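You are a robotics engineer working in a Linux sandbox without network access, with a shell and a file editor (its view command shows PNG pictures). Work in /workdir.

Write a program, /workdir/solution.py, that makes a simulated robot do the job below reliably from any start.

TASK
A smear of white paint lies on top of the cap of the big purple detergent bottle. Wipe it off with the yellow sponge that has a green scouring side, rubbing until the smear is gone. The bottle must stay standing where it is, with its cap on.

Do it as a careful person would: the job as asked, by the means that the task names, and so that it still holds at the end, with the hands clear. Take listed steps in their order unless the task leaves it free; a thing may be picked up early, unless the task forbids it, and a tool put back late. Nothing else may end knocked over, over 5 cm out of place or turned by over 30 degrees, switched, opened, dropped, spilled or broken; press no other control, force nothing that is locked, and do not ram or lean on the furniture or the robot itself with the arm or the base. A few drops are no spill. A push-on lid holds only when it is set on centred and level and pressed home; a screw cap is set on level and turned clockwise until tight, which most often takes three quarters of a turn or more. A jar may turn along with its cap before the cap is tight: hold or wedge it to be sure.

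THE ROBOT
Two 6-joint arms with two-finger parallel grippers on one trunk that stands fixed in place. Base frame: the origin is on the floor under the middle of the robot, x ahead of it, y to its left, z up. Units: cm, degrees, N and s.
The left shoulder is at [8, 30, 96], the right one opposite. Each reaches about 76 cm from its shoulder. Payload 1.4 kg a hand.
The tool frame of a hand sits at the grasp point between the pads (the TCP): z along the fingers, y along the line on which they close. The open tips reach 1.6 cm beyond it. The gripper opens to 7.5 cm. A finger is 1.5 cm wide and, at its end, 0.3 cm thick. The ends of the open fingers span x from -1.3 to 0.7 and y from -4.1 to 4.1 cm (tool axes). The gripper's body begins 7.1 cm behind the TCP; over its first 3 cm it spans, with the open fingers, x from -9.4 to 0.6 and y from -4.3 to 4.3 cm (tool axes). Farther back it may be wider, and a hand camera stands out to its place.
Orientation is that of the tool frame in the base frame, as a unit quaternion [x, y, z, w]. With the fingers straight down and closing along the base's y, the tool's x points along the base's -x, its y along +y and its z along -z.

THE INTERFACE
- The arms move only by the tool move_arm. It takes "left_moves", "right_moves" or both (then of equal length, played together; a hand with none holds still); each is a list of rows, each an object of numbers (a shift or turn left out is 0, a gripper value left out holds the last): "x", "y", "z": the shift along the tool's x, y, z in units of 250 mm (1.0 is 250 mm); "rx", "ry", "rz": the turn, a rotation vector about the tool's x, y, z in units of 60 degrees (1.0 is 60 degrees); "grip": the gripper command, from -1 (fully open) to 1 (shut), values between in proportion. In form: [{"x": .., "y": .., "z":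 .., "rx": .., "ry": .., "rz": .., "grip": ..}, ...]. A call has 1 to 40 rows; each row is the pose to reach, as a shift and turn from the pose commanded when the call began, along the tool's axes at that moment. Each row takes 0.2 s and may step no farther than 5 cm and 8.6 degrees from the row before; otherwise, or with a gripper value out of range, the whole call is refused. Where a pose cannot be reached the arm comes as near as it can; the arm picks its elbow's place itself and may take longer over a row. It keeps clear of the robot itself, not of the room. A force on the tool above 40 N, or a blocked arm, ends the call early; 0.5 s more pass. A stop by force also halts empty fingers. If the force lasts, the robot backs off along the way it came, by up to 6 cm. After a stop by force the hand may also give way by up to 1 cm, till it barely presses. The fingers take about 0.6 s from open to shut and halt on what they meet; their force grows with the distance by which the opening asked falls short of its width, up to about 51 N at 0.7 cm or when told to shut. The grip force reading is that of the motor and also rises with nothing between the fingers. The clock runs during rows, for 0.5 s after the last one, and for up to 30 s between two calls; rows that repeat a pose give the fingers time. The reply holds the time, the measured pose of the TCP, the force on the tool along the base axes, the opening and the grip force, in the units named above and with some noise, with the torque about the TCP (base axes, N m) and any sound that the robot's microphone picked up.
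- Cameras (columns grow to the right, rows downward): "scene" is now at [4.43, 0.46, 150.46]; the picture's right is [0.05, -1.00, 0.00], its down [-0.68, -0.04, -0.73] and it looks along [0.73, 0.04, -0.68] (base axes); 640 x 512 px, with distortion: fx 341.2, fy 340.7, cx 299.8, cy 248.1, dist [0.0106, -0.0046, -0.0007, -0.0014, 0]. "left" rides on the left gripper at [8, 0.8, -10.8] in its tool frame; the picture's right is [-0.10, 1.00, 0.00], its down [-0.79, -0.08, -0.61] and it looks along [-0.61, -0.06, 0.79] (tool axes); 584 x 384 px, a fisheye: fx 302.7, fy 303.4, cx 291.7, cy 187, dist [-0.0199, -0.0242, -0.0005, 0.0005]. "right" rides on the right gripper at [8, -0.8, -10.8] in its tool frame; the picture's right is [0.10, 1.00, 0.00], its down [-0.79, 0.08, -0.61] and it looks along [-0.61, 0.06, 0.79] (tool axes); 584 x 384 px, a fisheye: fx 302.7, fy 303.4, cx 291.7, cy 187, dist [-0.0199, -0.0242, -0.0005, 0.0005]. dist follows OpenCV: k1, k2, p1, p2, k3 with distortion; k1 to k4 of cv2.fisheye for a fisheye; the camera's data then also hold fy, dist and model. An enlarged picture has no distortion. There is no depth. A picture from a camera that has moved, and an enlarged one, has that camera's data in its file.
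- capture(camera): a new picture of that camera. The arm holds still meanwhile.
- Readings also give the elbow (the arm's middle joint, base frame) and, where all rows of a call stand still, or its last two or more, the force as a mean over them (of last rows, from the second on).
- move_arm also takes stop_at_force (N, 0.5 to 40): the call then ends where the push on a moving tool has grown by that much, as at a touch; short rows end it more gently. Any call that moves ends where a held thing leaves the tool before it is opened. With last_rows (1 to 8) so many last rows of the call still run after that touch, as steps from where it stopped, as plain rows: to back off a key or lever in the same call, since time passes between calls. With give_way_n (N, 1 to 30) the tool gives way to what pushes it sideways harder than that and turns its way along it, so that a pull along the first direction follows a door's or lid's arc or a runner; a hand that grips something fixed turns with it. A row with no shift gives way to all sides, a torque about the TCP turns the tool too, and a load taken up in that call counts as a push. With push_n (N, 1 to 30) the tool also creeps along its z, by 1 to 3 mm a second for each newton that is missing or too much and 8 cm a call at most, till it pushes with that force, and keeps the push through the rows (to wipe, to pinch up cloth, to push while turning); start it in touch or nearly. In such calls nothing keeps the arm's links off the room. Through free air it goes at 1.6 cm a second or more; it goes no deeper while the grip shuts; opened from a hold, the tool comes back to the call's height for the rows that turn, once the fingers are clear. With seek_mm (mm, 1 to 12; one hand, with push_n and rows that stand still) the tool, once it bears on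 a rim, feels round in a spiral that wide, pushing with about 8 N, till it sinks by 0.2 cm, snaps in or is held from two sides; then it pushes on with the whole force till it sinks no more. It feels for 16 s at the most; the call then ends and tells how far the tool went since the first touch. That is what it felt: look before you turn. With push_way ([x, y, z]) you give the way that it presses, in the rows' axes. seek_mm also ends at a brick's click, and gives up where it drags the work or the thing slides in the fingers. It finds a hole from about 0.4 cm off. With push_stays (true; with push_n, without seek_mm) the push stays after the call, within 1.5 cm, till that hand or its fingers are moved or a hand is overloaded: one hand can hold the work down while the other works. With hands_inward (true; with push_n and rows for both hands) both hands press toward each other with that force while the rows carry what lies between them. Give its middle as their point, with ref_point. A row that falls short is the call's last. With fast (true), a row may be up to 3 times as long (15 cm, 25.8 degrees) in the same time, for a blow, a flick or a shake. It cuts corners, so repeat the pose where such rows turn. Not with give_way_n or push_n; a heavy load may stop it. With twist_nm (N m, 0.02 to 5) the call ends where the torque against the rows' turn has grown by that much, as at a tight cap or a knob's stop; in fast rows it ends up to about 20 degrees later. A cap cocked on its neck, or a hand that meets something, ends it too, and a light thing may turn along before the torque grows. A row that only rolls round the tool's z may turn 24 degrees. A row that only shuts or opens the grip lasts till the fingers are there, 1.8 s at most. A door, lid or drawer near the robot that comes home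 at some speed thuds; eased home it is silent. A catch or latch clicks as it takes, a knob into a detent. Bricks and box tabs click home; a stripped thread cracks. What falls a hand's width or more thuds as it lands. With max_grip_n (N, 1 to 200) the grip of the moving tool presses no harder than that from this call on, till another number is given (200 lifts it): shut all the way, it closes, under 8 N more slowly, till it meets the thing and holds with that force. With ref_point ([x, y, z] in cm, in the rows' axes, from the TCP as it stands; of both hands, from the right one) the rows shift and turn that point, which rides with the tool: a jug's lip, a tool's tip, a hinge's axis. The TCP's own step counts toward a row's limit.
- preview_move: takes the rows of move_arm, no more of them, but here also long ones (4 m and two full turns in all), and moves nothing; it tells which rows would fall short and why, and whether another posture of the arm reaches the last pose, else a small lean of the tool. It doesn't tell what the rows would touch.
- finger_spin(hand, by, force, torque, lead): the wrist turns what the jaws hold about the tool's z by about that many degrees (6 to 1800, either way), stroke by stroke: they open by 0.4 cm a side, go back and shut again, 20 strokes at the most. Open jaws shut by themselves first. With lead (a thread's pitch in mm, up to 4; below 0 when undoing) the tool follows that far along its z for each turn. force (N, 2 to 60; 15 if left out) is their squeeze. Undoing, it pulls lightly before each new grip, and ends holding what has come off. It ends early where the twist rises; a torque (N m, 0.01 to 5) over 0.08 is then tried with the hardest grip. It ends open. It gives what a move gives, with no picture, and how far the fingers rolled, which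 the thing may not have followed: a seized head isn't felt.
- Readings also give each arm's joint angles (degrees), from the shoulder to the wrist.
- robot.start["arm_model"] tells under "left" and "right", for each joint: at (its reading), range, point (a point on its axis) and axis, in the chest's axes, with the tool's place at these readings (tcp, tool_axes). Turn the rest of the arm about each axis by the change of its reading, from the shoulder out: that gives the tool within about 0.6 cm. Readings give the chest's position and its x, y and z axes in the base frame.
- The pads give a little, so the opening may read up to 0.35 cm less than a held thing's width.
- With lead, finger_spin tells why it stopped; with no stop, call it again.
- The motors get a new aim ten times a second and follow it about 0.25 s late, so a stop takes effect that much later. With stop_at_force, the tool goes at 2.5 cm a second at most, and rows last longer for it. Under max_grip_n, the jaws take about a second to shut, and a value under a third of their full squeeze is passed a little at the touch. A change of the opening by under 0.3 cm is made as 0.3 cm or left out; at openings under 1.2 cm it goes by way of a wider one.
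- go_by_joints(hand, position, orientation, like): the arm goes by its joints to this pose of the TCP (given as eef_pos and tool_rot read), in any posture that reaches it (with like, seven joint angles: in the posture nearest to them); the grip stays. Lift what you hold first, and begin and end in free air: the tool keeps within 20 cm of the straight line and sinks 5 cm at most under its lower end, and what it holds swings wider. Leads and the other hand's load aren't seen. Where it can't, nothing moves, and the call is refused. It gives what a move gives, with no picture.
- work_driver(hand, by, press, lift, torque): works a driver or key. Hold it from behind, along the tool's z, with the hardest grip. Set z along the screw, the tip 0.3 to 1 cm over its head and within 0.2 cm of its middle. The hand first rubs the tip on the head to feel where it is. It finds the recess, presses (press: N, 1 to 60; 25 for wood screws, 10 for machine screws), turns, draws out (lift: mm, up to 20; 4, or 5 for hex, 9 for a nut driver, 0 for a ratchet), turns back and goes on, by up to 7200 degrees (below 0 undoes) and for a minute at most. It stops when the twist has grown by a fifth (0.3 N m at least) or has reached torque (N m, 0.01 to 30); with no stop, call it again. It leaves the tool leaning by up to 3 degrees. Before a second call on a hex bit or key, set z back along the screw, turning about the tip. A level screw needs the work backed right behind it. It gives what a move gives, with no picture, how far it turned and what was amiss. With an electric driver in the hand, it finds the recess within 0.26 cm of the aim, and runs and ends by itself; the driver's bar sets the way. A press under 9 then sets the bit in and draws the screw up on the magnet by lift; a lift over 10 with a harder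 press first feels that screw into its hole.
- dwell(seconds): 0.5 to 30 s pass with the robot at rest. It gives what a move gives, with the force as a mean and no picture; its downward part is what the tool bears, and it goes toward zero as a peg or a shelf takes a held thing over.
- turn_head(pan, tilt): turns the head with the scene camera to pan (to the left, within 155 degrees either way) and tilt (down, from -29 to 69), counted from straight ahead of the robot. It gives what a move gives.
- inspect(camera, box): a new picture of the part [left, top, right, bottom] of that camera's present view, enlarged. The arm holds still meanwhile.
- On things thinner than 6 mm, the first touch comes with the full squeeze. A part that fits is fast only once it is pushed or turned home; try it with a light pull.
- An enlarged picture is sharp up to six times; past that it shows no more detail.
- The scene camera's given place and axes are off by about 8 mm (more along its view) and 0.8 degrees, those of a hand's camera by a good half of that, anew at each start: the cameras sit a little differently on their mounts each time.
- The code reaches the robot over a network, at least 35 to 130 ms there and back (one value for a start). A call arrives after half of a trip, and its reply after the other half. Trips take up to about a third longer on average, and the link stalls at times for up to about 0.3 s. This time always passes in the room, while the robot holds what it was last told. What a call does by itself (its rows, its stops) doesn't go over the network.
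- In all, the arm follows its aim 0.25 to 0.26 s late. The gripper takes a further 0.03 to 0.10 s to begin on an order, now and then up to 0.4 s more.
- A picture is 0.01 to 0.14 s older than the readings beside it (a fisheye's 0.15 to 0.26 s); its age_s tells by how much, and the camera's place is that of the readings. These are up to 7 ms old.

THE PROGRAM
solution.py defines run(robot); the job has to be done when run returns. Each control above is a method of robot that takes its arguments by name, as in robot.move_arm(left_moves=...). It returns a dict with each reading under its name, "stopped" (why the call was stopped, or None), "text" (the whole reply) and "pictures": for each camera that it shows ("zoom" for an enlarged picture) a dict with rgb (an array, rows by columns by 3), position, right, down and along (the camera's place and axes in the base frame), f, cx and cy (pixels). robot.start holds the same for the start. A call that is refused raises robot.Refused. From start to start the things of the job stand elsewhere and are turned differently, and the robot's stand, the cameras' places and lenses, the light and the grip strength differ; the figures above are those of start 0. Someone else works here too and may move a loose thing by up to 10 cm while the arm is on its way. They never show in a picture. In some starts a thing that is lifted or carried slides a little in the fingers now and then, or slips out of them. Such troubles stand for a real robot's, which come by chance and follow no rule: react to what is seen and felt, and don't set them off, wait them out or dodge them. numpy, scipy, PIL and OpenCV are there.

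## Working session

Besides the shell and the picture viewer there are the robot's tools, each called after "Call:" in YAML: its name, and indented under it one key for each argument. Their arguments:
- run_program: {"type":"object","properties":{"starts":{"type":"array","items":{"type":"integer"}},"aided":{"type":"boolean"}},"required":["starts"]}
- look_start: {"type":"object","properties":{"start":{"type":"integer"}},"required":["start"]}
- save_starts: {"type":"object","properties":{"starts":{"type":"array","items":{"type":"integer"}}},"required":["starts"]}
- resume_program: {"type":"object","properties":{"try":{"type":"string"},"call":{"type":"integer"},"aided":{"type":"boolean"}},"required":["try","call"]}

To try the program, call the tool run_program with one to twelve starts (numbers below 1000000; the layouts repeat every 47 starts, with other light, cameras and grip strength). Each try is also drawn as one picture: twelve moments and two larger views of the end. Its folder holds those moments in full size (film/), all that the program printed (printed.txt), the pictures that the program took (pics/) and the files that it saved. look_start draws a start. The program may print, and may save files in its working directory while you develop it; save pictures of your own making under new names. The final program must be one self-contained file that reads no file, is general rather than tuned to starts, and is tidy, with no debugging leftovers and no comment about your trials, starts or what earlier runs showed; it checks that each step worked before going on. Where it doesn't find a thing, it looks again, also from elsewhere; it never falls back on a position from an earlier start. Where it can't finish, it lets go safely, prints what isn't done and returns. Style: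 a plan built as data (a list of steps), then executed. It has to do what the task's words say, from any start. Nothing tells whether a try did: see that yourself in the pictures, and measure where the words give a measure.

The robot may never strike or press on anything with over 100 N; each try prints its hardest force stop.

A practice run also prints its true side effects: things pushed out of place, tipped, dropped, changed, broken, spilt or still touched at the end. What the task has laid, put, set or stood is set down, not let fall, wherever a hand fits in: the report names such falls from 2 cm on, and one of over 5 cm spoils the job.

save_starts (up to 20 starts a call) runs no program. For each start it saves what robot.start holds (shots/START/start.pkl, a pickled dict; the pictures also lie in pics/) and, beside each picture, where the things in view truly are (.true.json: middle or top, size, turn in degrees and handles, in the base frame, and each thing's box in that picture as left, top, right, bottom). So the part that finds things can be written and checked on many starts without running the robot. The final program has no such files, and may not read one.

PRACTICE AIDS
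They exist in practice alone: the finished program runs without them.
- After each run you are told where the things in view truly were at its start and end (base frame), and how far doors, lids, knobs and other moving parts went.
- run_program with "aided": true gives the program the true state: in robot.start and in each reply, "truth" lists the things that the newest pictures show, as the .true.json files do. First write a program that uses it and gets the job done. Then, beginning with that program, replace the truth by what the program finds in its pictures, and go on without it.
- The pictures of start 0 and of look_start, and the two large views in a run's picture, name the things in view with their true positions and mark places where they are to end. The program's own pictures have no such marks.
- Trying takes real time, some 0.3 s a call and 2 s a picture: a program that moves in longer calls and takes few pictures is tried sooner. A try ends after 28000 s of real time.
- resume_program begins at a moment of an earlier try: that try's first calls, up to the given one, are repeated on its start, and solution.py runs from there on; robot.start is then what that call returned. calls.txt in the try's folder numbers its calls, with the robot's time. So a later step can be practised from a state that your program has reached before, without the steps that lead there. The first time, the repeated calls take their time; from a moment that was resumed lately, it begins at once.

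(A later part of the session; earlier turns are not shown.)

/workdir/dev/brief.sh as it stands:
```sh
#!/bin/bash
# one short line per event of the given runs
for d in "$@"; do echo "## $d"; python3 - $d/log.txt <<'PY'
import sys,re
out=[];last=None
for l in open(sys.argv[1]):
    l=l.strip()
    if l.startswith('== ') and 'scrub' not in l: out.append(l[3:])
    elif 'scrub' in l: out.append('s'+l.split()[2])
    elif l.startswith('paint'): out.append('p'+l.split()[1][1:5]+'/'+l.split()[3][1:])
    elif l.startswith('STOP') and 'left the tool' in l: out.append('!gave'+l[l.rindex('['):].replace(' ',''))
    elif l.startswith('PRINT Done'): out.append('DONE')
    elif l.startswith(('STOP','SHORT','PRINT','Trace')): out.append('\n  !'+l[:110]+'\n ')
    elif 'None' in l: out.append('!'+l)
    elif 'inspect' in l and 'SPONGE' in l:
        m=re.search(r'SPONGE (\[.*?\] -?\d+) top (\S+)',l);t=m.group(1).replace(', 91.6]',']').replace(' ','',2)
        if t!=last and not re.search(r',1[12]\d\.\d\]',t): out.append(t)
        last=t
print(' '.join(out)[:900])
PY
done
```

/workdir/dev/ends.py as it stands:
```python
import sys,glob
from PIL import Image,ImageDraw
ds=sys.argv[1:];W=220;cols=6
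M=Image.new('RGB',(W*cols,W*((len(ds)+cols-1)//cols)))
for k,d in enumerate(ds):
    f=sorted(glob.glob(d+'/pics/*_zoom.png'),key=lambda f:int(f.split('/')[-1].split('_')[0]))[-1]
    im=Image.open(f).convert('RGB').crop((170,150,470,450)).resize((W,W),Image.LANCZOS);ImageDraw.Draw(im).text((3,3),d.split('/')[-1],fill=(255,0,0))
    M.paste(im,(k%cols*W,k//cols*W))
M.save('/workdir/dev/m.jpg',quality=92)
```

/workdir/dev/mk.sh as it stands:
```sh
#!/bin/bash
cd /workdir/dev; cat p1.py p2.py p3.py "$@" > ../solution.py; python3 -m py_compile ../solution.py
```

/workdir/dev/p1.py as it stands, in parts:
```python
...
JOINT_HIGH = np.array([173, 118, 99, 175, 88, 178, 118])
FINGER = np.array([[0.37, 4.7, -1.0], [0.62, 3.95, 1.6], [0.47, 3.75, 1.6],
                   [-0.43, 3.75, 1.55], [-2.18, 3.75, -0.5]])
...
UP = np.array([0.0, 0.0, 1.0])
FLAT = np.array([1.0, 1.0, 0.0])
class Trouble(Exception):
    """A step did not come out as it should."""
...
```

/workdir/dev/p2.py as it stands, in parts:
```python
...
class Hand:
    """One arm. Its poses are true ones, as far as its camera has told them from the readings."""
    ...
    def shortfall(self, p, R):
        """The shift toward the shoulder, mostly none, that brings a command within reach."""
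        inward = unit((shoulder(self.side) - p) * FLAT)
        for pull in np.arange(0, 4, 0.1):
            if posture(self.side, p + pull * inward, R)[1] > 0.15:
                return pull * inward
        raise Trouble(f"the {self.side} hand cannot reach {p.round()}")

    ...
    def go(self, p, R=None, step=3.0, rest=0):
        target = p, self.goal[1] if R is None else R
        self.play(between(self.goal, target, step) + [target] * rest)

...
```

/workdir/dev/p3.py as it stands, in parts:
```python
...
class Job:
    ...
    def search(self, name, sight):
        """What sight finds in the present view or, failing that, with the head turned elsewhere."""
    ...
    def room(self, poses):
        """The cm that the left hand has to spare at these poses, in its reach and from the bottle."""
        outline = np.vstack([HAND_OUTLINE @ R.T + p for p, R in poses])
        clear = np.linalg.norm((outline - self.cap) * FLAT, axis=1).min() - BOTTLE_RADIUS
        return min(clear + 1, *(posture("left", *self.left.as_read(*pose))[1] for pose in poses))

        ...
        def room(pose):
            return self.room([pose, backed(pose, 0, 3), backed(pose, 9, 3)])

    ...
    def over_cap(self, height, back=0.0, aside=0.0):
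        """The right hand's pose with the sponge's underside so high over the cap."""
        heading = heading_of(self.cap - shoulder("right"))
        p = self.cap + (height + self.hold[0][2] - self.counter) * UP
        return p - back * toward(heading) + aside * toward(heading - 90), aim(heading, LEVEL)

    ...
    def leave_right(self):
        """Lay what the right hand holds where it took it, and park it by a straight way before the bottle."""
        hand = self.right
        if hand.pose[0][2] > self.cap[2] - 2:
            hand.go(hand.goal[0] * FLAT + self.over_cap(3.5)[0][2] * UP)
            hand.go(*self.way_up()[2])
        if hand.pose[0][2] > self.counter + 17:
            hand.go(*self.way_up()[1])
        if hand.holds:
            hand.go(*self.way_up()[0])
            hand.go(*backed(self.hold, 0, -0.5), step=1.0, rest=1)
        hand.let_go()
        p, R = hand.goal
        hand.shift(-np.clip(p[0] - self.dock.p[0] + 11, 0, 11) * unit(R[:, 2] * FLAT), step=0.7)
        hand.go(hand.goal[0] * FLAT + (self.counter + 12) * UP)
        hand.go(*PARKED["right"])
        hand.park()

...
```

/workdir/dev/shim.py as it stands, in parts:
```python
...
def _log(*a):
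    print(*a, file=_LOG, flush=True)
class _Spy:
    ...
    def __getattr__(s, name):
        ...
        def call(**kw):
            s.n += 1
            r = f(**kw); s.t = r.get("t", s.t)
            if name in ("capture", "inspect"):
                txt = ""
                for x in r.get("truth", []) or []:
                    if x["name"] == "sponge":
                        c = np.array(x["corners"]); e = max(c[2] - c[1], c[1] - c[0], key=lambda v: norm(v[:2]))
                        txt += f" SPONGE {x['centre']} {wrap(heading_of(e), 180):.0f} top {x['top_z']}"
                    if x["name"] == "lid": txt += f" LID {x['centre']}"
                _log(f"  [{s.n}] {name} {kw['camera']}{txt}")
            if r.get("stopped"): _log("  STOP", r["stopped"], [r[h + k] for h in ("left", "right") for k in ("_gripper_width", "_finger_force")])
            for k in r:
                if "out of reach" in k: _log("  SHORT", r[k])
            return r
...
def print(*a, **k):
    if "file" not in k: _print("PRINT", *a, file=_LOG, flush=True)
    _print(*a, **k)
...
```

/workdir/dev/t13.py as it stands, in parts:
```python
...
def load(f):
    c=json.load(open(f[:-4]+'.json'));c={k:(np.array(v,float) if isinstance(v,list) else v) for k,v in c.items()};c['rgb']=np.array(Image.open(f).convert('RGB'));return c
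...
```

View /workdir/runs/032_start410036/film.png

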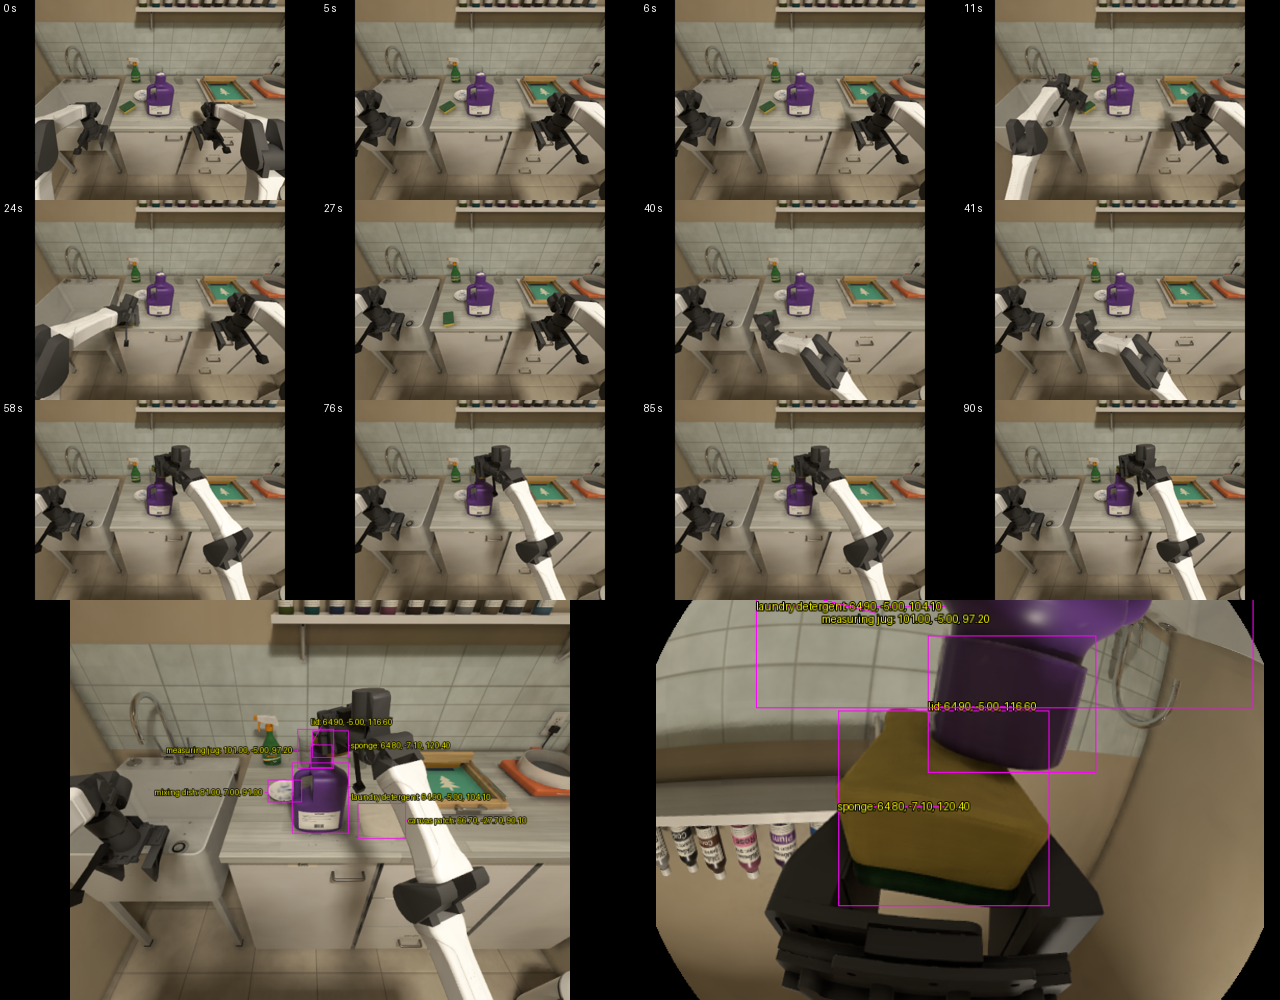

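View /workdir/dev/m.jpg

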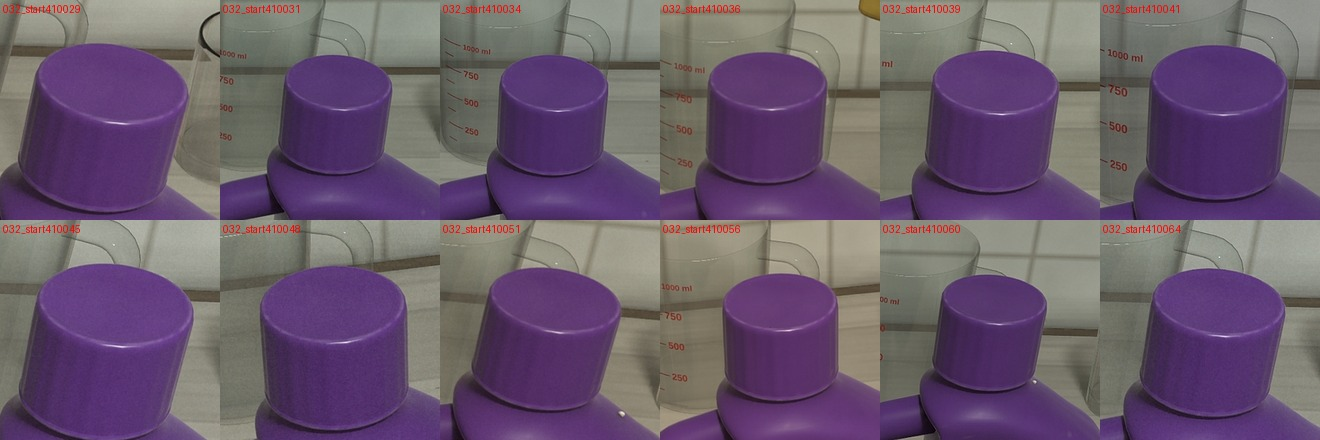

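```bash
cd /workdir/dev; cp ../solution.py final_v1.py
python3 - <<'E'
s=open('shim.py').read()
s=s.replace('''            if r.get("stopped"):''','''            if name == "move_arm" and "right_moves" in kw: _log("      F", r["right_wrist_force"], "q", r["right_joint angles"], "p", r["right_eef_pos"])
            if r.get("stopped"):''')
open('shim.py','w').write(s)
E
./mk.sh shim.py
```

```text
(no output)
```

Call:
run_program:
  starts: [410036]
  aided: true

```text
start 410036: the program ran to its end; ended at 87 s after 52 calls; force stops 1, the hardest at 40 N; side effects: sponge is still touched; picture: runs/033_start410036/film.png
truly, at the start (base frame, cm): sponge middle [67.3, 16.4, 91.6]; canvas patch middle [66.7, -27.7, 90.1], its own corners [[74.5, -36.0, 90.7], [75.0, -20.4, 90.1], [59.3, -19.7, 90.2], [58.8, -35.4, 90.1]], 100% lying open; laundry detergent middle [65.0, -5.0, 104.1], turned 90.0 degrees; acrylic paints drawer middle [68.9, -50.5, 70.3], slid to 0.0 (shut 0.0, open 35.0); dye bottle middle [64.0, 18.8, 56.2], turned -92.0 degrees
truly, at the end (base frame, cm): sponge middle [66.3, -14.0, 118.3]; lid middle [65.0, -5.0, 116.6], turned 90.0 degrees; laundry detergent middle [65.0, -5.0, 104.1], turned 90.0 degrees; canvas patch middle [66.7, -27.7, 90.1], its own corners [[74.5, -36.0, 90.7], [75.0, -20.4, 90.1], [59.3, -19.7, 90.2], [58.8, -35.4, 90.1]], 100% lying open; teaspoon middle [85.0, -13.0, 90.7], turned 90.0 degrees; mixing dish middle [81.0, 7.0, 91.0], turned 90.0 degrees; measuring jug middle [101.0, -5.0, 97.2], turned -120.0 degrees; dye glass middle [101.0, -25.0, 94.6], turned 90.0 degrees
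truly, parts that move: acrylic paints drawer slides from 0 (shut) to 350 (open) mm: 0 at the start, 0 to 0 on the way, 0 at the end; small spray bottle trigger turns from 0 (shut) to 20 (open) degrees: -0 at the start, -0 to -0 on the way, -0 at the end
Could not rub the paint off: the right arm stopped in row 5 (right hand): the force on the tool passed its limit at 40 N (the readings are from after the stop); the commanded pose is now the measured one
Could not draw the right hand back: the right hand cannot reach [ 66. -14. 127.]
Could not draw the right hand back: the right hand cannot reach [ 66. -14. 127.]
Could not draw the right hand back: the right hand cannot reach [ 66. -14. 127.]
Not done: rub the paint off; lay the sponge down; put the sponge back in its place; confirm that the cap is clean; confirm that the bottle has stayed in place
```

```bash
cd /workdir/runs; sed -n '/==== take/,$p' 033_start410036/log.txt | cut -c1-210
```

```text
==== take
      F [-2.1, -5.2, 0.5] q [63.0, 26.9, 0.0, 101.8, -31.4, 142.2, 6.4] p [42.03, 12.32, 102.33]
  [27] t30 r play goal[ 42.3  12.6 101.6] off[-0.2 -0.3  0.7] rot[ 0.7 -0.5  0.4] lag[-0.2 -0.3  0.7] w7.49 g0.0 room11.8
      F [-1.7, -2.5, 2.0] q [63.0, 35.3, 0.0, 105.9, -44.5, 142.3, 6.4] p [42.23, 12.84, 95.8]
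  [28] t31 r play goal[42.3 12.6 94.6] off[-0.   0.2  1.2] rot[ 1.3 -0.7  0.2] lag[-0.   0.2  1.2] w7.49 g0.1 room11.8
      F [-2.7, -3.9, 0.9] q [61.7, 36.9, 0.0, 104.0, -44.7, 141.2, 6.2] p [43.52, 12.91, 95.54]
  [29] t33 r play goal[43.8 12.9 94.6] off[-0.2  0.   0.9] rot[ 1.4 -0.9  0.1] lag[-0.2  0.   0.9] w7.49 g0.1 room12.3
  [30] capture right SPONGE [56.8, 14.1, 91.6] 9 top 93.2 LID [65.0, -5.0, 116.6]
     fit_end [50.6 14.  94.8]
     relocate by [-0.2  0.1 -2.5] offset[-0.2  0.1 -2.5] tilt[0. 0. 0.] pose[43.4 13.  93.1]
      F [-2.8, -4.3, 1.8] q [58.5, 41.0, 0.0, 97.0, -40.5, 138.2, 5.6] p [46.76, 13.32, 94.93]
  [31] t34 r play goal[46.7 13.4 92.3] off[-0.1  0.   0.2] rot[-0.1  0.  -0.1] lag[-0.3  0.1  1.1] w7.49 g0.1 room12.8
  [32] capture right SPONGE [56.8, 14.1, 91.6] 9 top 93.2 LID [65.0, -5.0, 116.6]
     fit_end [50.7 14.1 92.3]
     relocate by [-0.2 -0.  -0. ] offset[-0.4  0.1 -2.5] tilt[0. 0. 0.] pose[46.4 13.4 92.5]
      F [-3.0, -4.1, 0.8] q [56.8, 44.3, 0.0, 93.0, -40.0, 136.6, 5.4] p [48.61, 13.68, 94.2]
  [33] t36 r play goal[48.2 13.7 91.6] off[0.  0.1 0.1] rot[ 0.  -0.  -0.1] lag[-0.3  0.1  1.2] w7.49 g0.0 room11.8
  [34] capture right SPONGE [56.8, 14.1, 91.6] 9 top 93.2 LID [65.0, -5.0, 116.6]
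     fit_end [50.5 14.  92.3]
     relocate by [-0.   0.1  0. ] offset[-0.4  0.1 -2.4] tilt[0. 0. 0.] pose[48.2 13.8 91.8]
      F [-6.3, -7.2, 0.8] q [51.4, 54.3, 0.0, 74.1, -31.8, 131.2, 4.3] p [55.46, 14.82, 94.24]
  [35] t38 r play goal[55.1 14.9 91.6] off[-0.   0.1  0.2] rot[ 0.  -0.1 -0.2] lag[-0.3  0.2  1.3] w7.49 g0.0 room6.9
      F [-0.2, -0.3, 0.4] q [51.4, 54.3, 0.0, 73.8, -32.6, 130.9, 3.9] p [55.59, 14.95, 94.72]
  STOP stopped in row 1 (right hand): the held thing left the tool; the commanded pose is now the measured one [7.49, 0.1, 4.64, 7.6]
  [36] t40 r grip goal[55.2 15.1 92.3] off[0. 0. 0.] rot[0. 0. 0.] lag[0. 0. 0.] w4.64 g7.6 room6.9
==== reach_cap
  [37] capture scene SPONGE [57.0, 14.1, 91.9] 10 top 93.6 LID [65.0, -5.0, 116.6]
  [38] inspect scene SPONGE [57.0, 14.1, 91.9] 10 top 93.6 LID [65.0, -5.0, 116.6]
     fit_cap [ 63.   -4.3 118.9]
     paint 0.9402 haze 0.445
      F [0.6, 0.9, -2.7] q [51.3, 51.8, 0.0, 72.0, -25.9, 131.0, 4.1] p [55.45, 14.7, 96.57]
  [39] t42 r play goal[55.  14.9 95.8] off[-0.  -0.1 -1.7] rot[-1.3  0.8  0.1] lag[-0.  -0.1 -1.7] w4.64 g7.7 room6.4
      F [5.1, 4.9, -1.0] q [51.3, 47.5, 0.0, 56.8, -6.5, 130.9, 4.1] p [55.61, 14.95, 106.57]
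  [40] t43 r play goal[ 55.   14.9 105.8] off[ 0.1  0.1 -1.7] rot[-1.2  0.8  0.4] lag[ 0.2  0.1 -1.7] w4.64 g7.8 room3.4
      F [0.8, 2.5, 2.3] q [37.5, 29.2, 0.0, 37.9, 27.1, 103.2, 1.4] p [54.55, 2.55, 128.02]
  [41] t46 r play goal[ 54.4   2.8 124.7] off[-0.2 -0.1  0.8] rot[ 0.8 -0.8 -0. ] lag[-0.2 -0.1  0.8] w4.64 g7.6 room1.3
      F [3.9, 2.3, 3.5] q [24.0, 25.1, 0.0, 47.6, 23.4, 89.9, 0.3] p [59.13, -6.25, 125.99]
  [42] t48 r play goal[ 58.5  -6.3 124.2] off[ 0.2  0.2 -0.7] rot[-0.2  1.1 -0.2] lag[ 0.2  0.2 -0.7] w4.64 g7.8 room2.4
  [43] capture right SPONGE [60.1, -6.6, 123.0] 24 top 125.0 LID [65.0, -5.0, 116.6]
     fit_cap [ 63.9  -4.2 119. ]
     relocate by [-0.9 -0.1 -0.1] offset[-1.3  0.  -2.5] tilt[0. 0. 0.] pose[ 57.8  -6.2 123.4]
      F [-6.0, -2.9, -5.8] q [23.7, 33.3, 0.0, 35.1, 24.8, 89.3, -0.2] p [61.61, -5.36, 126.89]
  [44] t50 r play goal[ 60.7  -5.3 123.2] off[-0.5 -0.   1.1] rot[ 0.5 -1.7  0.2] lag[-0.2  0.2  0.4] w4.64 g8.1 room0.9
  [45] capture right SPONGE [62.6, -5.6, 123.8] 24 top 125.7 LID [65.0, -5.0, 116.6]
     fit_cap [ 63.1  -4.3 118.7]
     relocate by [-0.1 -0.   0.2] offset[-1.4 -0.  -2.4] tilt[0. 0. 0.] pose[ 60.2  -5.4 124.5]
==== rub
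== scrub 1.0
      F [-7.7, -2.6, -3.1] q [23.5, 41.3, 0.0, 22.3, 29.4, 89.3, -0.2] p [63.18, -4.9, 126.49]
  [46] t51 r play goal[ 61.9  -4.8 122.7] off[-0.2 -0.2  1.4] rot[ 0.7 -1.9  0.1] lag[-0.4  0.   1.8] w4.64 g8.2 room0.2
      F [3.1, 1.3, 3.2] q [23.4, 37.2, 0.0, 38.5, 17.3, 89.2, -0.2] p [64.67, -4.45, 123.27]
  [47] t57 r play goal[ 63.   -4.3 119.7] off[ 0.2 -0.2  1.2] rot[ 0.8 -2.  -0.2] lag[ 0.  -0.   1.6] w4.64 g8.8 room1.3
      F [-10.7, -4.7, -5.6] q [23.0, 40.5, 0.0, 28.9, 22.1, 89.4, -0.4] p [64.72, -4.91, 125.34]
      F [-5.2, -1.7, -0.3] q [23.2, 43.1, 0.0, 20.0, 26.4, 87.9, 0.6] p [63.82, -4.44, 127.52]
      F [6.0, 2.7, 6.8] q [23.5, 37.8, 0.0, 37.4, 17.9, 89.3, -0.6] p [64.68, -4.29, 123.26]
  [50] t83 r play goal[ 63.   -4.3 119.7] off[ 0.2 -0.   1.1] rot[ 0.3 -2.   0. ] lag[0.  0.2 1.5] w4.64 g9.1 room1.3
      F [-4.0, -1.4, -2.2] q [23.5, 43.3, 0.0, 17.7, 35.8, 89.3, -0.6] p [62.76, -5.16, 125.2]
  [51] t84 r play goal[ 61.1  -5.1 123.7] off[ 0.3 -0.1 -0.9] rot[-1.2  1.3 -0.1] lag[ 0.   0.1 -0.5] w4.64 g7.6 room0.2
      F [8.3, 1.9, 4.1] q [12.3, 42.8, 0.0, 24.8, 34.7, 78.3, -1.0] p [66.41, -13.5, 120.92]
  STOP stopped in row 5 (right hand): the force on the tool passed its limit at 40 N (the readings are from after the stop); the commanded pose is now the measured one [7.49, 0.1, 4.64, 7.7]
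PRINT Could not rub the paint off: the right arm stopped in row 5 (right hand): the force on the tool passed its limit at 40 N (the readings are from after the stop); the commanded pose is now the measured one
== withdraw
PRINT Could not draw the right hand back: the right hand cannot reach [ 66. -14. 127.]
PRINT Could not draw the right hand back: the right hand cannot reach [ 66. -14. 127.]
PRINT Could not draw the right hand back: the right hand cannot reach [ 66. -14. 127.]
PRINT Not done: rub the paint off; lay the sponge down; put the sponge back in its place; confirm that the cap is clean; confirm that the bottle has stayed in place
```

```bash
cd /workdir/runs; python3 - <<'E'
import glob,re,collections
for side in 'lr':
    out=[]
    for f in sorted(glob.glob('02[2-9]*/log.txt')+glob.glob('03*/log.txt')):
        rs=[float(m.group(1)) for m in re.finditer(r' %s (?:play|swing) .* room(-?[\d.]+)'%side,open(f).read())]
        if rs: out.append((min(rs),f.split('/')[0], sum(r<0.7 for r in rs)))
    print(side,len(out),[o for o in sorted(out) if o[0]<0.8])
E
python3 - <<'E'
import glob,json,pickle
seen={}
for f in sorted(glob.glob('/workdir/shots/*/pics/*scene*.true.json')):
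    n=int(f.split('/')[3]); d=json.load(open(f)); d=d if isinstance(d,list) else d.get('things',d)
    b=[x for x in d if x['name']=='laundry detergent']; s=[x for x in d if x['name']=='sponge']
    if b: seen.setdefault(tuple(b[0]['centre'][:2]),set()).add(n%47)
for k in sorted(seen): print(k,sorted(seen[k]))
E
```

```text
l 39 [(0.2, '022_start373', 1), (0.2, '022_start99', 2), (0.2, '027_start123457', 3), (0.2, '027_start654321', 4), (0.2, '033_start410036', 1)]
r 39 [(0.2, '033_start410036', 2)]
(55.0, -15.0) [1, 16, 30]
(55.0, -10.0) [4, 7, 17, 20, 21, 41, 43, 45]
(60.0, -15.0) [15, 18, 25, 29, 34, 46]
(60.0, -10.0) [3, 10, 11, 14, 22, 23, 24, 26, 27, 28, 31, 33, 36, 37, 42]
(60.0, -5.0) [0, 2, 6, 9, 13, 38, 39]
(65.0, -15.0) [40]
(65.0, -10.0) [5, 12, 19, 32, 35, 44]
(65.0, -5.0) [8]
```

```bash
cd /workdir/runs; for d in 022_start373 022_start99 027_start123457 027_start654321 033_start410036; do echo "# $d"; grep -B3 -A1 -E " l (play|swing) .* room0\.[0-6]$" $d/log.txt | cut -c1-150 | grep -v "fit_\|capture\|way r" | head -14; done; python3 - <<'E'
import glob,re
out=[]
for f in sorted(glob.glob('02[2-9]*/log.txt')+glob.glob('03*/log.txt')):
    rs=[float(m.group(1)) for m in re.finditer(r' r (?:play|swing) .* room(-?[\d.]+)',open(f).read())]
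    if rs: out.append((min(rs),int(f.split('/')[0].split('start')[1])%47))
print(sorted(out)[:14])
E
```

```text
# 022_start373
  [16] t13 l play goal[61.  15.  91.1] off[-0.  -0.1  0. ] rot[ 0.1  0.6 -0.1] lag[0.2 0.1 0.4] w7.5 g0.1 room1.7
  STOP stopped in row 1 (left hand): the held thing left the tool; the commanded pose is now the measured one [4.45, 5.6, 7.5, 0.0]
  [17] t14 l grip goal[61.2 14.8 91.4] off[0. 0. 0.] rot[0. 0. 0.] lag[0. 0. 0.] w4.45 g5.6 room1.4
  [18] t16 l play goal[61.1 14.8 94.9] off[-0.2  0.1  0. ] rot[0.  0.2 0.1] lag[-0.2  0.1  0. ] w4.43 g5.9 room0.2
  [19] t18 l play goal[52.7  9.1 94.6] off[-0.1 -0.2  0.1] rot[-0.3 -0.2 -0.3] lag[-0.1 -0.2  0.1] w4.43 g5.7 room4.6
# 022_start99
     relocate by [ 0.  -0.1 -0. ] offset[-0.3  0.1  0.2] tilt[-0.3 -1.3  1.1] pose[60.  14.6 95.4]
  [16] t12 l play goal[61.9 12.4 92.3] off[-0.2  0.   0.1] rot[-0.   0.5 -0.1] lag[0.1 0.  0.1] w7.52 g0.1 room1.8
  [17] t14 l grip goal[61.9 12.4 92.3] off[-0.1  0.   0.1] rot[-0.1  0.3 -0.1] lag[0.3 0.  0.2] w4.48 g6.0 room1.8
  [18] t15 l play goal[61.9 12.4 95.8] off[0.  0.  0.1] rot[-0.2  0.  -0.1] lag[0.3 0.  0.1] w4.44 g5.6 room0.5
  [19] t17 l play goal[54.   8.7 95.8] off[-0.1  0.  -1. ] rot[ 0.5  1.  -0.4] lag[ 0.2  0.1 -0.9] w4.44 g6.1 room6.2
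--
  [77] t118 l play goal[55.2  8.  92.3] off[-0.  -0.1 -0. ] rot[0.2 0.4 0.3] lag[-0.1  0.2  0.1] w7.44 g0.1 room5.1
  [78] t120 l grip goal[55.2  8.  92.3] off[ 0.2 -0.1  0.1] rot[0.2 0.1 0.1] lag[0.  0.2 0.2] w4.56 g6.0 room5.1
  [79] t121 l play goal[55.2  8.  95.8] off[ 0.3 -0.1 -0.2] rot[0.2 0.  0.1] lag[ 0.1  0.2 -0.1] w4.56 g5.6 room3.6
  [80] t123 l play goal[61.4 12.1 95.8] off[ 0.1  0.1 -0.4] rot[0.5 1.  0.3] lag[-0.   0.3 -0.3] w4.56 g6.2 room0.2
  [81] t124 l play goal[61.6 12.1 92.3] off[0.3 0.  0.3] rot[0.2 0.2 0.1] lag[0.1 0.3 0.4] w4.56 g6.1 room1.4
# 027_start123457
     relocate by [ 0.1 -0.3  0.9] offset[-0.4 -0.4  0.6] tilt[-0.7 -3.2  2. ] pose[63.2 16.1 99.9]
  [15] t12 l play goal[67.2 15.4 95.5] off[-0.1  0.1 -1.5] rot[0.3 1.2 0.7] lag[ 0.1  0.2 -1.1] w4.19 g0.0 room0.2
  [16] t14 l play goal[68.  15.2 92.5] off[0.4 0.  1.7] rot[-0.4 -2.2  0.7] lag[0.6 0.1 2.1] w4.19 g0.7 room0.4
  [17] t18 l play goal[64.1 16.1 92.5] off[ 2.1 -0.3  1.6] rot[-1.1 -5.6 -0.3] lag[ 2.3 -0.3  1.9] w4.19 g0.9 room4.2
--
  [94] t143 l play goal[55.5  8.7 92.3] off[-0.1  0.1 -0.1] rot[0.2 0.5 0. ] lag[-0.1  0.3 -0.1] w7.49 g0.1 room5.4
  [95] t144 l grip goal[55.5  8.7 92.3] off[ 0.1 -0.1  0.1] rot[ 0.  -0.  -0.1] lag[0.1 0.2 0.1] w4.62 g6.1 room5.4
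  [96] t145 l play goal[55.5  8.7 95.8] off[ 0.1 -0.1 -0.2] rot[ 0.   0.1 -0.1] lag[ 0.1  0.2 -0.1] w4.59 g5.4 room3.9
  [97] t147 l play goal[63.8 16.3 95.8] off[-0.2  0.1 -0.7] rot[ 0.2  1.2 -0. ] lag[-0.2  0.3 -0.7] w4.59 g5.4 room0.4
  [98] t149 l play goal[63.8 16.3 92.3] off[0.1 0.  0. ] rot[0.1 0.  0. ] lag[0.1 0.3 0. ] w4.62 g6.3 room1.8
# 027_start654321
== withdraw
  [14] t10 l grip goal[50.7 18.1 96.8] off[-0.2  0.1 -0.6] rot[ 0.2  1.1 -0.2] lag[-0.2  0.1 -0.6] w7.49 g0.1 room5.9
  [15] t12 l play goal[50.2 20.8 99.7] off[-0.2 -0.2 -0.7] rot[ 0.4  1.3 -0.2] lag[-0.2 -0.2 -0.7] w7.49 g0.0 room4.6
  [16] t13 l play goal[ 47.9  23.1 104.9] off[ 1.  -0.1 -0.9] rot[ 0.4 -0.8 -0.1] lag[ 1.  -0.1 -0.9] w7.49 g0.0 room0.2
  [17] t14 l swing goal[36.2 39.  99.9] off[0. 0. 0.] rot[0. 0. 0.] lag[0. 0. 0.] w7.49 g0.0 room5.2
--
== withdraw
  [25] t19 l grip goal[50.7 18.1 96.8] off[ 0.   0.  -0.2] rot[-0.   0.3 -0.4] lag[ 0.   0.  -0.2] w7.49 g0.1 room6.0
  [26] t21 l play goal[50.2 20.8 99.7] off[-0.2 -0.1 -0.5] rot[ 0.3  0.9 -0.3] lag[-0.2 -0.1 -0.5] w7.49 g0.1 room4.6
  [27] t22 l play goal[ 47.9  23.1 104.9] off[ 1.4 -0.2 -0.7] rot[ 0.3 -1.5 -0.4] lag[ 1.4 -0.2 -0.7] w7.49 g0.1 room0.2
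  [28] t23 l swing goal[36.1 38.9 99.9] off[0. 0. 0.] rot[0. 0. 0.] lag[0. 0. 0.] w7.49 g0.1 room5.2
--
== withdraw
  [36] t28 l grip goal[50.7 18.1 96.8] off[ 0.   0.1 -0.2] rot[ 0.2  0.5 -0.2] lag[ 0.   0.1 -0.2] w7.49 g0.1 room6.0
# 033_start410036
     relocate by [-0.1  0.1  0.1] offset[-2.2  0.9 -1.1] tilt[-1.2  3.7  3.7] pose[61.6 21.  96.3]
  [16] t13 l play goal[63.9 19.  92.3] off[ 0.1 -0.1  0.2] rot[-0.1 -0.3 -0.3] lag[ 0.2 -0.1  0.6] w7.49 g0.0 room0.8
  [17] t14 l grip goal[63.9 19.  92.3] off[ 0.1 -0.   0.5] rot[-0.1 -0.6 -0.4] lag[ 0.2 -0.1  0.9] w4.41 g5.5 room0.8
  [18] t16 l play goal[63.1 19.2 95.8] off[-0.1 -0.1  0. ] rot[ 0.   0.1 -0.3] lag[ 0.1 -0.1  0.4] w4.41 g5.2 room0.2
  [19] t18 l play goal[52.1 14.3 95.8] off[ 0.1 -0.  -0.4] rot[ 0.2  0.7 -0.6] lag[ 0.3 -0.   0. ] w4.41 g5.6 room9.8
[(0.2, 8), (0.8, 19), (1.1, 5), (1.2, 0), (1.4, 35), (1.8, 44), (2.1, 12), (2.2, 10), (2.2, 27), (2.2, 27), (2.3, 39), (2.4, 6), (2.4, 9), (2.4, 11)]
```

```bash
cd /workdir/dev
python3 - <<'E'
s=open('p1.py').read()
s=s.replace("FINGER = np.array([[0.37","SPARE_REACH = 0.7       # a straighter arm reads forces that are not there\nFINGER = np.array([[0.37")
open('p1.py','w').write(s)
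s=open('p2.py').read()
s=s.replace("np.arange(0, 4, 0.1)","np.arange(0, 6, 0.1)").replace("R)[1] > 0.15:","R)[1] > SPARE_REACH:")
open('p2.py','w').write(s)
s=open('p3.py').read()
s=s.replace("""            hand.go(hand.goal[0] * FLAT + self.over_cap(3.5)[0][2] * UP)
""","""            p, R = self.over_cap(3.5)
            hand.go(hand.goal[0] * FLAT + p[2] * UP, R)
""")
open('p3.py','w').write(s)
E
cat > fault2.py <<'E'


_play = Hand.play
_n = [0]
def play(h, poses):
    if h.side == "right" and len(poses) > 100 and not _n[0]:
        _n[0] = 1
        _play(h, poses[:73])
        h.command, h.goal = h.reading, h.pose
        raise Trouble("injected stop")
    return _play(h, poses)
Hand.play = play
E
./mk.sh shim.py fault2.py; python3 -c "
for l in (8,19,5,40,35): print(l,[n for n in range(500000,500200) if n%47==l])"
```

```text
8 [500041, 500088, 500135, 500182]
19 [500005, 500052, 500099, 500146, 500193]
5 [500038, 500085, 500132, 500179]
40 [500026, 500073, 500120, 500167]
35 [500021, 500068, 500115, 500162]
```

Call:
run_program:
  starts: [410036,300009,300020]
  aided: true

```text
start 410036: the program ran to its end; ended at 217 s after 142 calls; force stops 0; side effects: none; picture: runs/034_start410036/film.png
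truly, at the start (base frame, cm): sponge middle [67.3, 16.4, 91.6]; canvas patch middle [66.7, -27.7, 90.1], its own corners [[74.5, -36.0, 90.7], [75.0, -20.4, 90.1], [59.3, -19.7, 90.2], [58.8, -35.4, 90.1]], 100% lying open; laundry detergent middle [65.0, -5.0, 104.1], turned 90.0 degrees; acrylic paints drawer middle [68.9, -50.5, 70.3], slid to 0.0 (shut 0.0, open 35.0); dye bottle middle [64.0, 18.8, 56.2], turned -92.0 degrees
truly, at the end (base frame, cm): sponge middle [67.3, 16.1, 91.6]; canvas patch middle [66.7, -27.7, 90.1], its own corners [[74.5, -36.0, 90.7], [75.0, -20.4, 90.1], [59.3, -19.7, 90.2], [58.8, -35.4, 90.1]], 100% lying open; laundry detergent middle [64.9, -5.0, 104.1], turned 90.0 degrees; lid middle [64.9, -5.0, 116.6], turned 90.0 degrees
truly, parts that move: acrylic paints drawer slides from 0 (shut) to 350 (open) mm: 0 at the start, 0 to 0 on the way, 0 at the end; small spray bottle trigger turns from 0 (shut) to 20 (open) degrees: -0 at the start, -0 to -0 on the way, -0 at the end; dyes cupboard door turns from 0 (shut) to 100 (open) degrees: 0 at the start, 0 to 0 on the way, 0 at the end
Could not rub the paint off: injected stop
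Done: the cap is clean and the sponge is put back.

start 300009: the program ran to its end; ended at 223 s after 164 calls; force stops 0; side effects: none; picture: runs/034_start300009/film.png
truly, at the start (base frame, cm): sponge middle [67.3, 16.4, 91.6]; canvas patch middle [66.7, -27.7, 90.1], its own corners [[74.5, -36.0, 90.7], [75.0, -20.4, 90.1], [59.3, -19.7, 90.2], [58.8, -35.4, 90.1]], 100% lying open; laundry detergent middle [65.0, -5.0, 104.1], turned 90.0 degrees; acrylic paints drawer middle [68.9, -50.5, 70.3], slid to 0.0 (shut 0.0, open 35.0)
truly, at the end (base frame, cm): sponge middle [67.8, 16.6, 91.6]; canvas patch middle [66.7, -27.7, 90.1], its own corners [[74.5, -36.0, 90.7], [75.0, -20.4, 90.1], [59.3, -19.7, 90.2], [58.8, -35.4, 90.1]], 100% lying open; laundry detergent middle [64.9, -5.0, 104.1], turned 90.0 degrees
truly, parts that move: acrylic paints drawer slides from 0 (shut) to 350 (open) mm: 0 at the start, 0 to 0 on the way, 0 at the end; small spray bottle trigger turns from 0 (shut) to 20 (open) degrees: -0 at the start, -0 to -0 on the way, -0 at the end; dyes cupboard door turns from 0 (shut) to 100 (open) degrees: 0 at the start, 0 to 0 on the way, 0 at the end
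Could not rub the paint off: injected stop
Done: the cap is clean and the sponge is put back.

start 300020: the program ran to its end; ended at 159 s after 119 calls; force stops 0; side effects: none; picture: runs/034_start300020/film.png
truly, at the start (base frame, cm): sponge middle [63.9, 6.2, 91.6]; canvas patch middle [66.7, -32.7, 90.1], its own corners [[74.5, -41.0, 90.7], [75.0, -25.4, 90.1], [59.3, -24.7, 90.2], [58.8, -40.4, 90.1]], 100% lying open; laundry detergent middle [65.0, -10.0, 104.1], turned 90.0 degrees; acrylic paints drawer middle [68.9, -55.5, 70.3], slid to 0.0 (shut 0.0, open 35.0); lid middle [65.0, -10.0, 116.6], turned 90.0 degrees
truly, at the end (base frame, cm): sponge middle [63.6, 6.1, 91.6]; canvas patch middle [66.7, -32.7, 90.1], its own corners [[74.5, -41.0, 90.7], [75.0, -25.4, 90.1], [59.3, -24.7, 90.2], [58.8, -40.4, 90.1]], 100% lying open; laundry detergent middle [65.0, -10.0, 104.1], turned 90.0 degrees; lid middle [65.0, -10.0, 116.6], turned 90.0 degrees
truly, parts that move: acrylic paints drawer slides from 0 (shut) to 350 (open) mm: 0 at the start, 0 to 0 on the way, 0 at the end; small spray bottle trigger turns from 0 (shut) to 20 (open) degrees: -0 at the start, -0 to -0 on the way, -0 at the end; dyes cupboard door turns from 0 (shut) to 100 (open) degrees: 0 at the start, 0 to 0 on the way, 0 at the end
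Could not rub the paint off: injected stop
Done: the cap is clean and the sponge is put back.
```

```bash
cd /workdir/runs; ../dev/brief.sh 034_*; for d in 034_*; do grep "  F " $d/log.txt | python3 -c "
import sys,re
q=[eval(re.search(r'q (\[.*?\])',l).group(1))[3] for l in sys.stdin]; print(min(q))"; done; python3 ../dev/ends.py 034_*; cd ../dev; ./mk.sh
```

```text
## 034_start300009
[67.3,16.4]-45 p.955/.484 slide [64.0,17.7]-16 lift_over [56.9,14.4]9 [57.0,14.4,91.7] 8 p.951/.464 s1.0 
  !PRINT Could not rub the paint off: injected stop
  withdraw [58.2,13.6]9 p.000/.057 lift_over [56.9,14.0]10 [56.8,14.2,91.7] 10 p.000/.056 s1.0 p.000/.057 [58.5,14.1]12 lift_over [67.4,16.6]-25 slide [67.8,16.6]-41 p.000/.057 DONE
## 034_start300020
[63.9,6.2]7 p.946/.475 lift_over [57.1,7.2]10 [57.1,7.4,91.7] 10 p.940/.454 s1.0 
  !PRINT Could not rub the paint off: injected stop
  withdraw [57.0,5.4]8 p.000/.050 [56.9,5.6,91.7] 9 p.000/.048 s1.0 p.000/.049 [58.4,5.2]9 lift_over [63.6,6.1]5 p.000/.050 DONE
## 034_start410036
[67.3,16.4]-45 p.946/.469 lift_over [56.8,14.0]10 !gave[7.49,0.2,4.64,7.9] [57.0,14.0,91.8] 10 p.940/.445 s1.0 
  !PRINT Could not rub the paint off: injected stop
  withdraw [58.4,14.2]14 p.000/.049 lift_over !gave[4.52,6.8,7.49,0.1] [56.6,14.4]10 !gave[7.49,0.1,3.78,13.0] [56.8,14.4,92.0] 11 p.009/.049 s1.0 p.002/.049 s1.0 p.000/.047 [58.1,14.1]12 lift_over !gave[4.49,6.1,7.49,0.1] [67.3,16.1]-26 p.000/.046 DONE
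29.5
32.9
30.0
```

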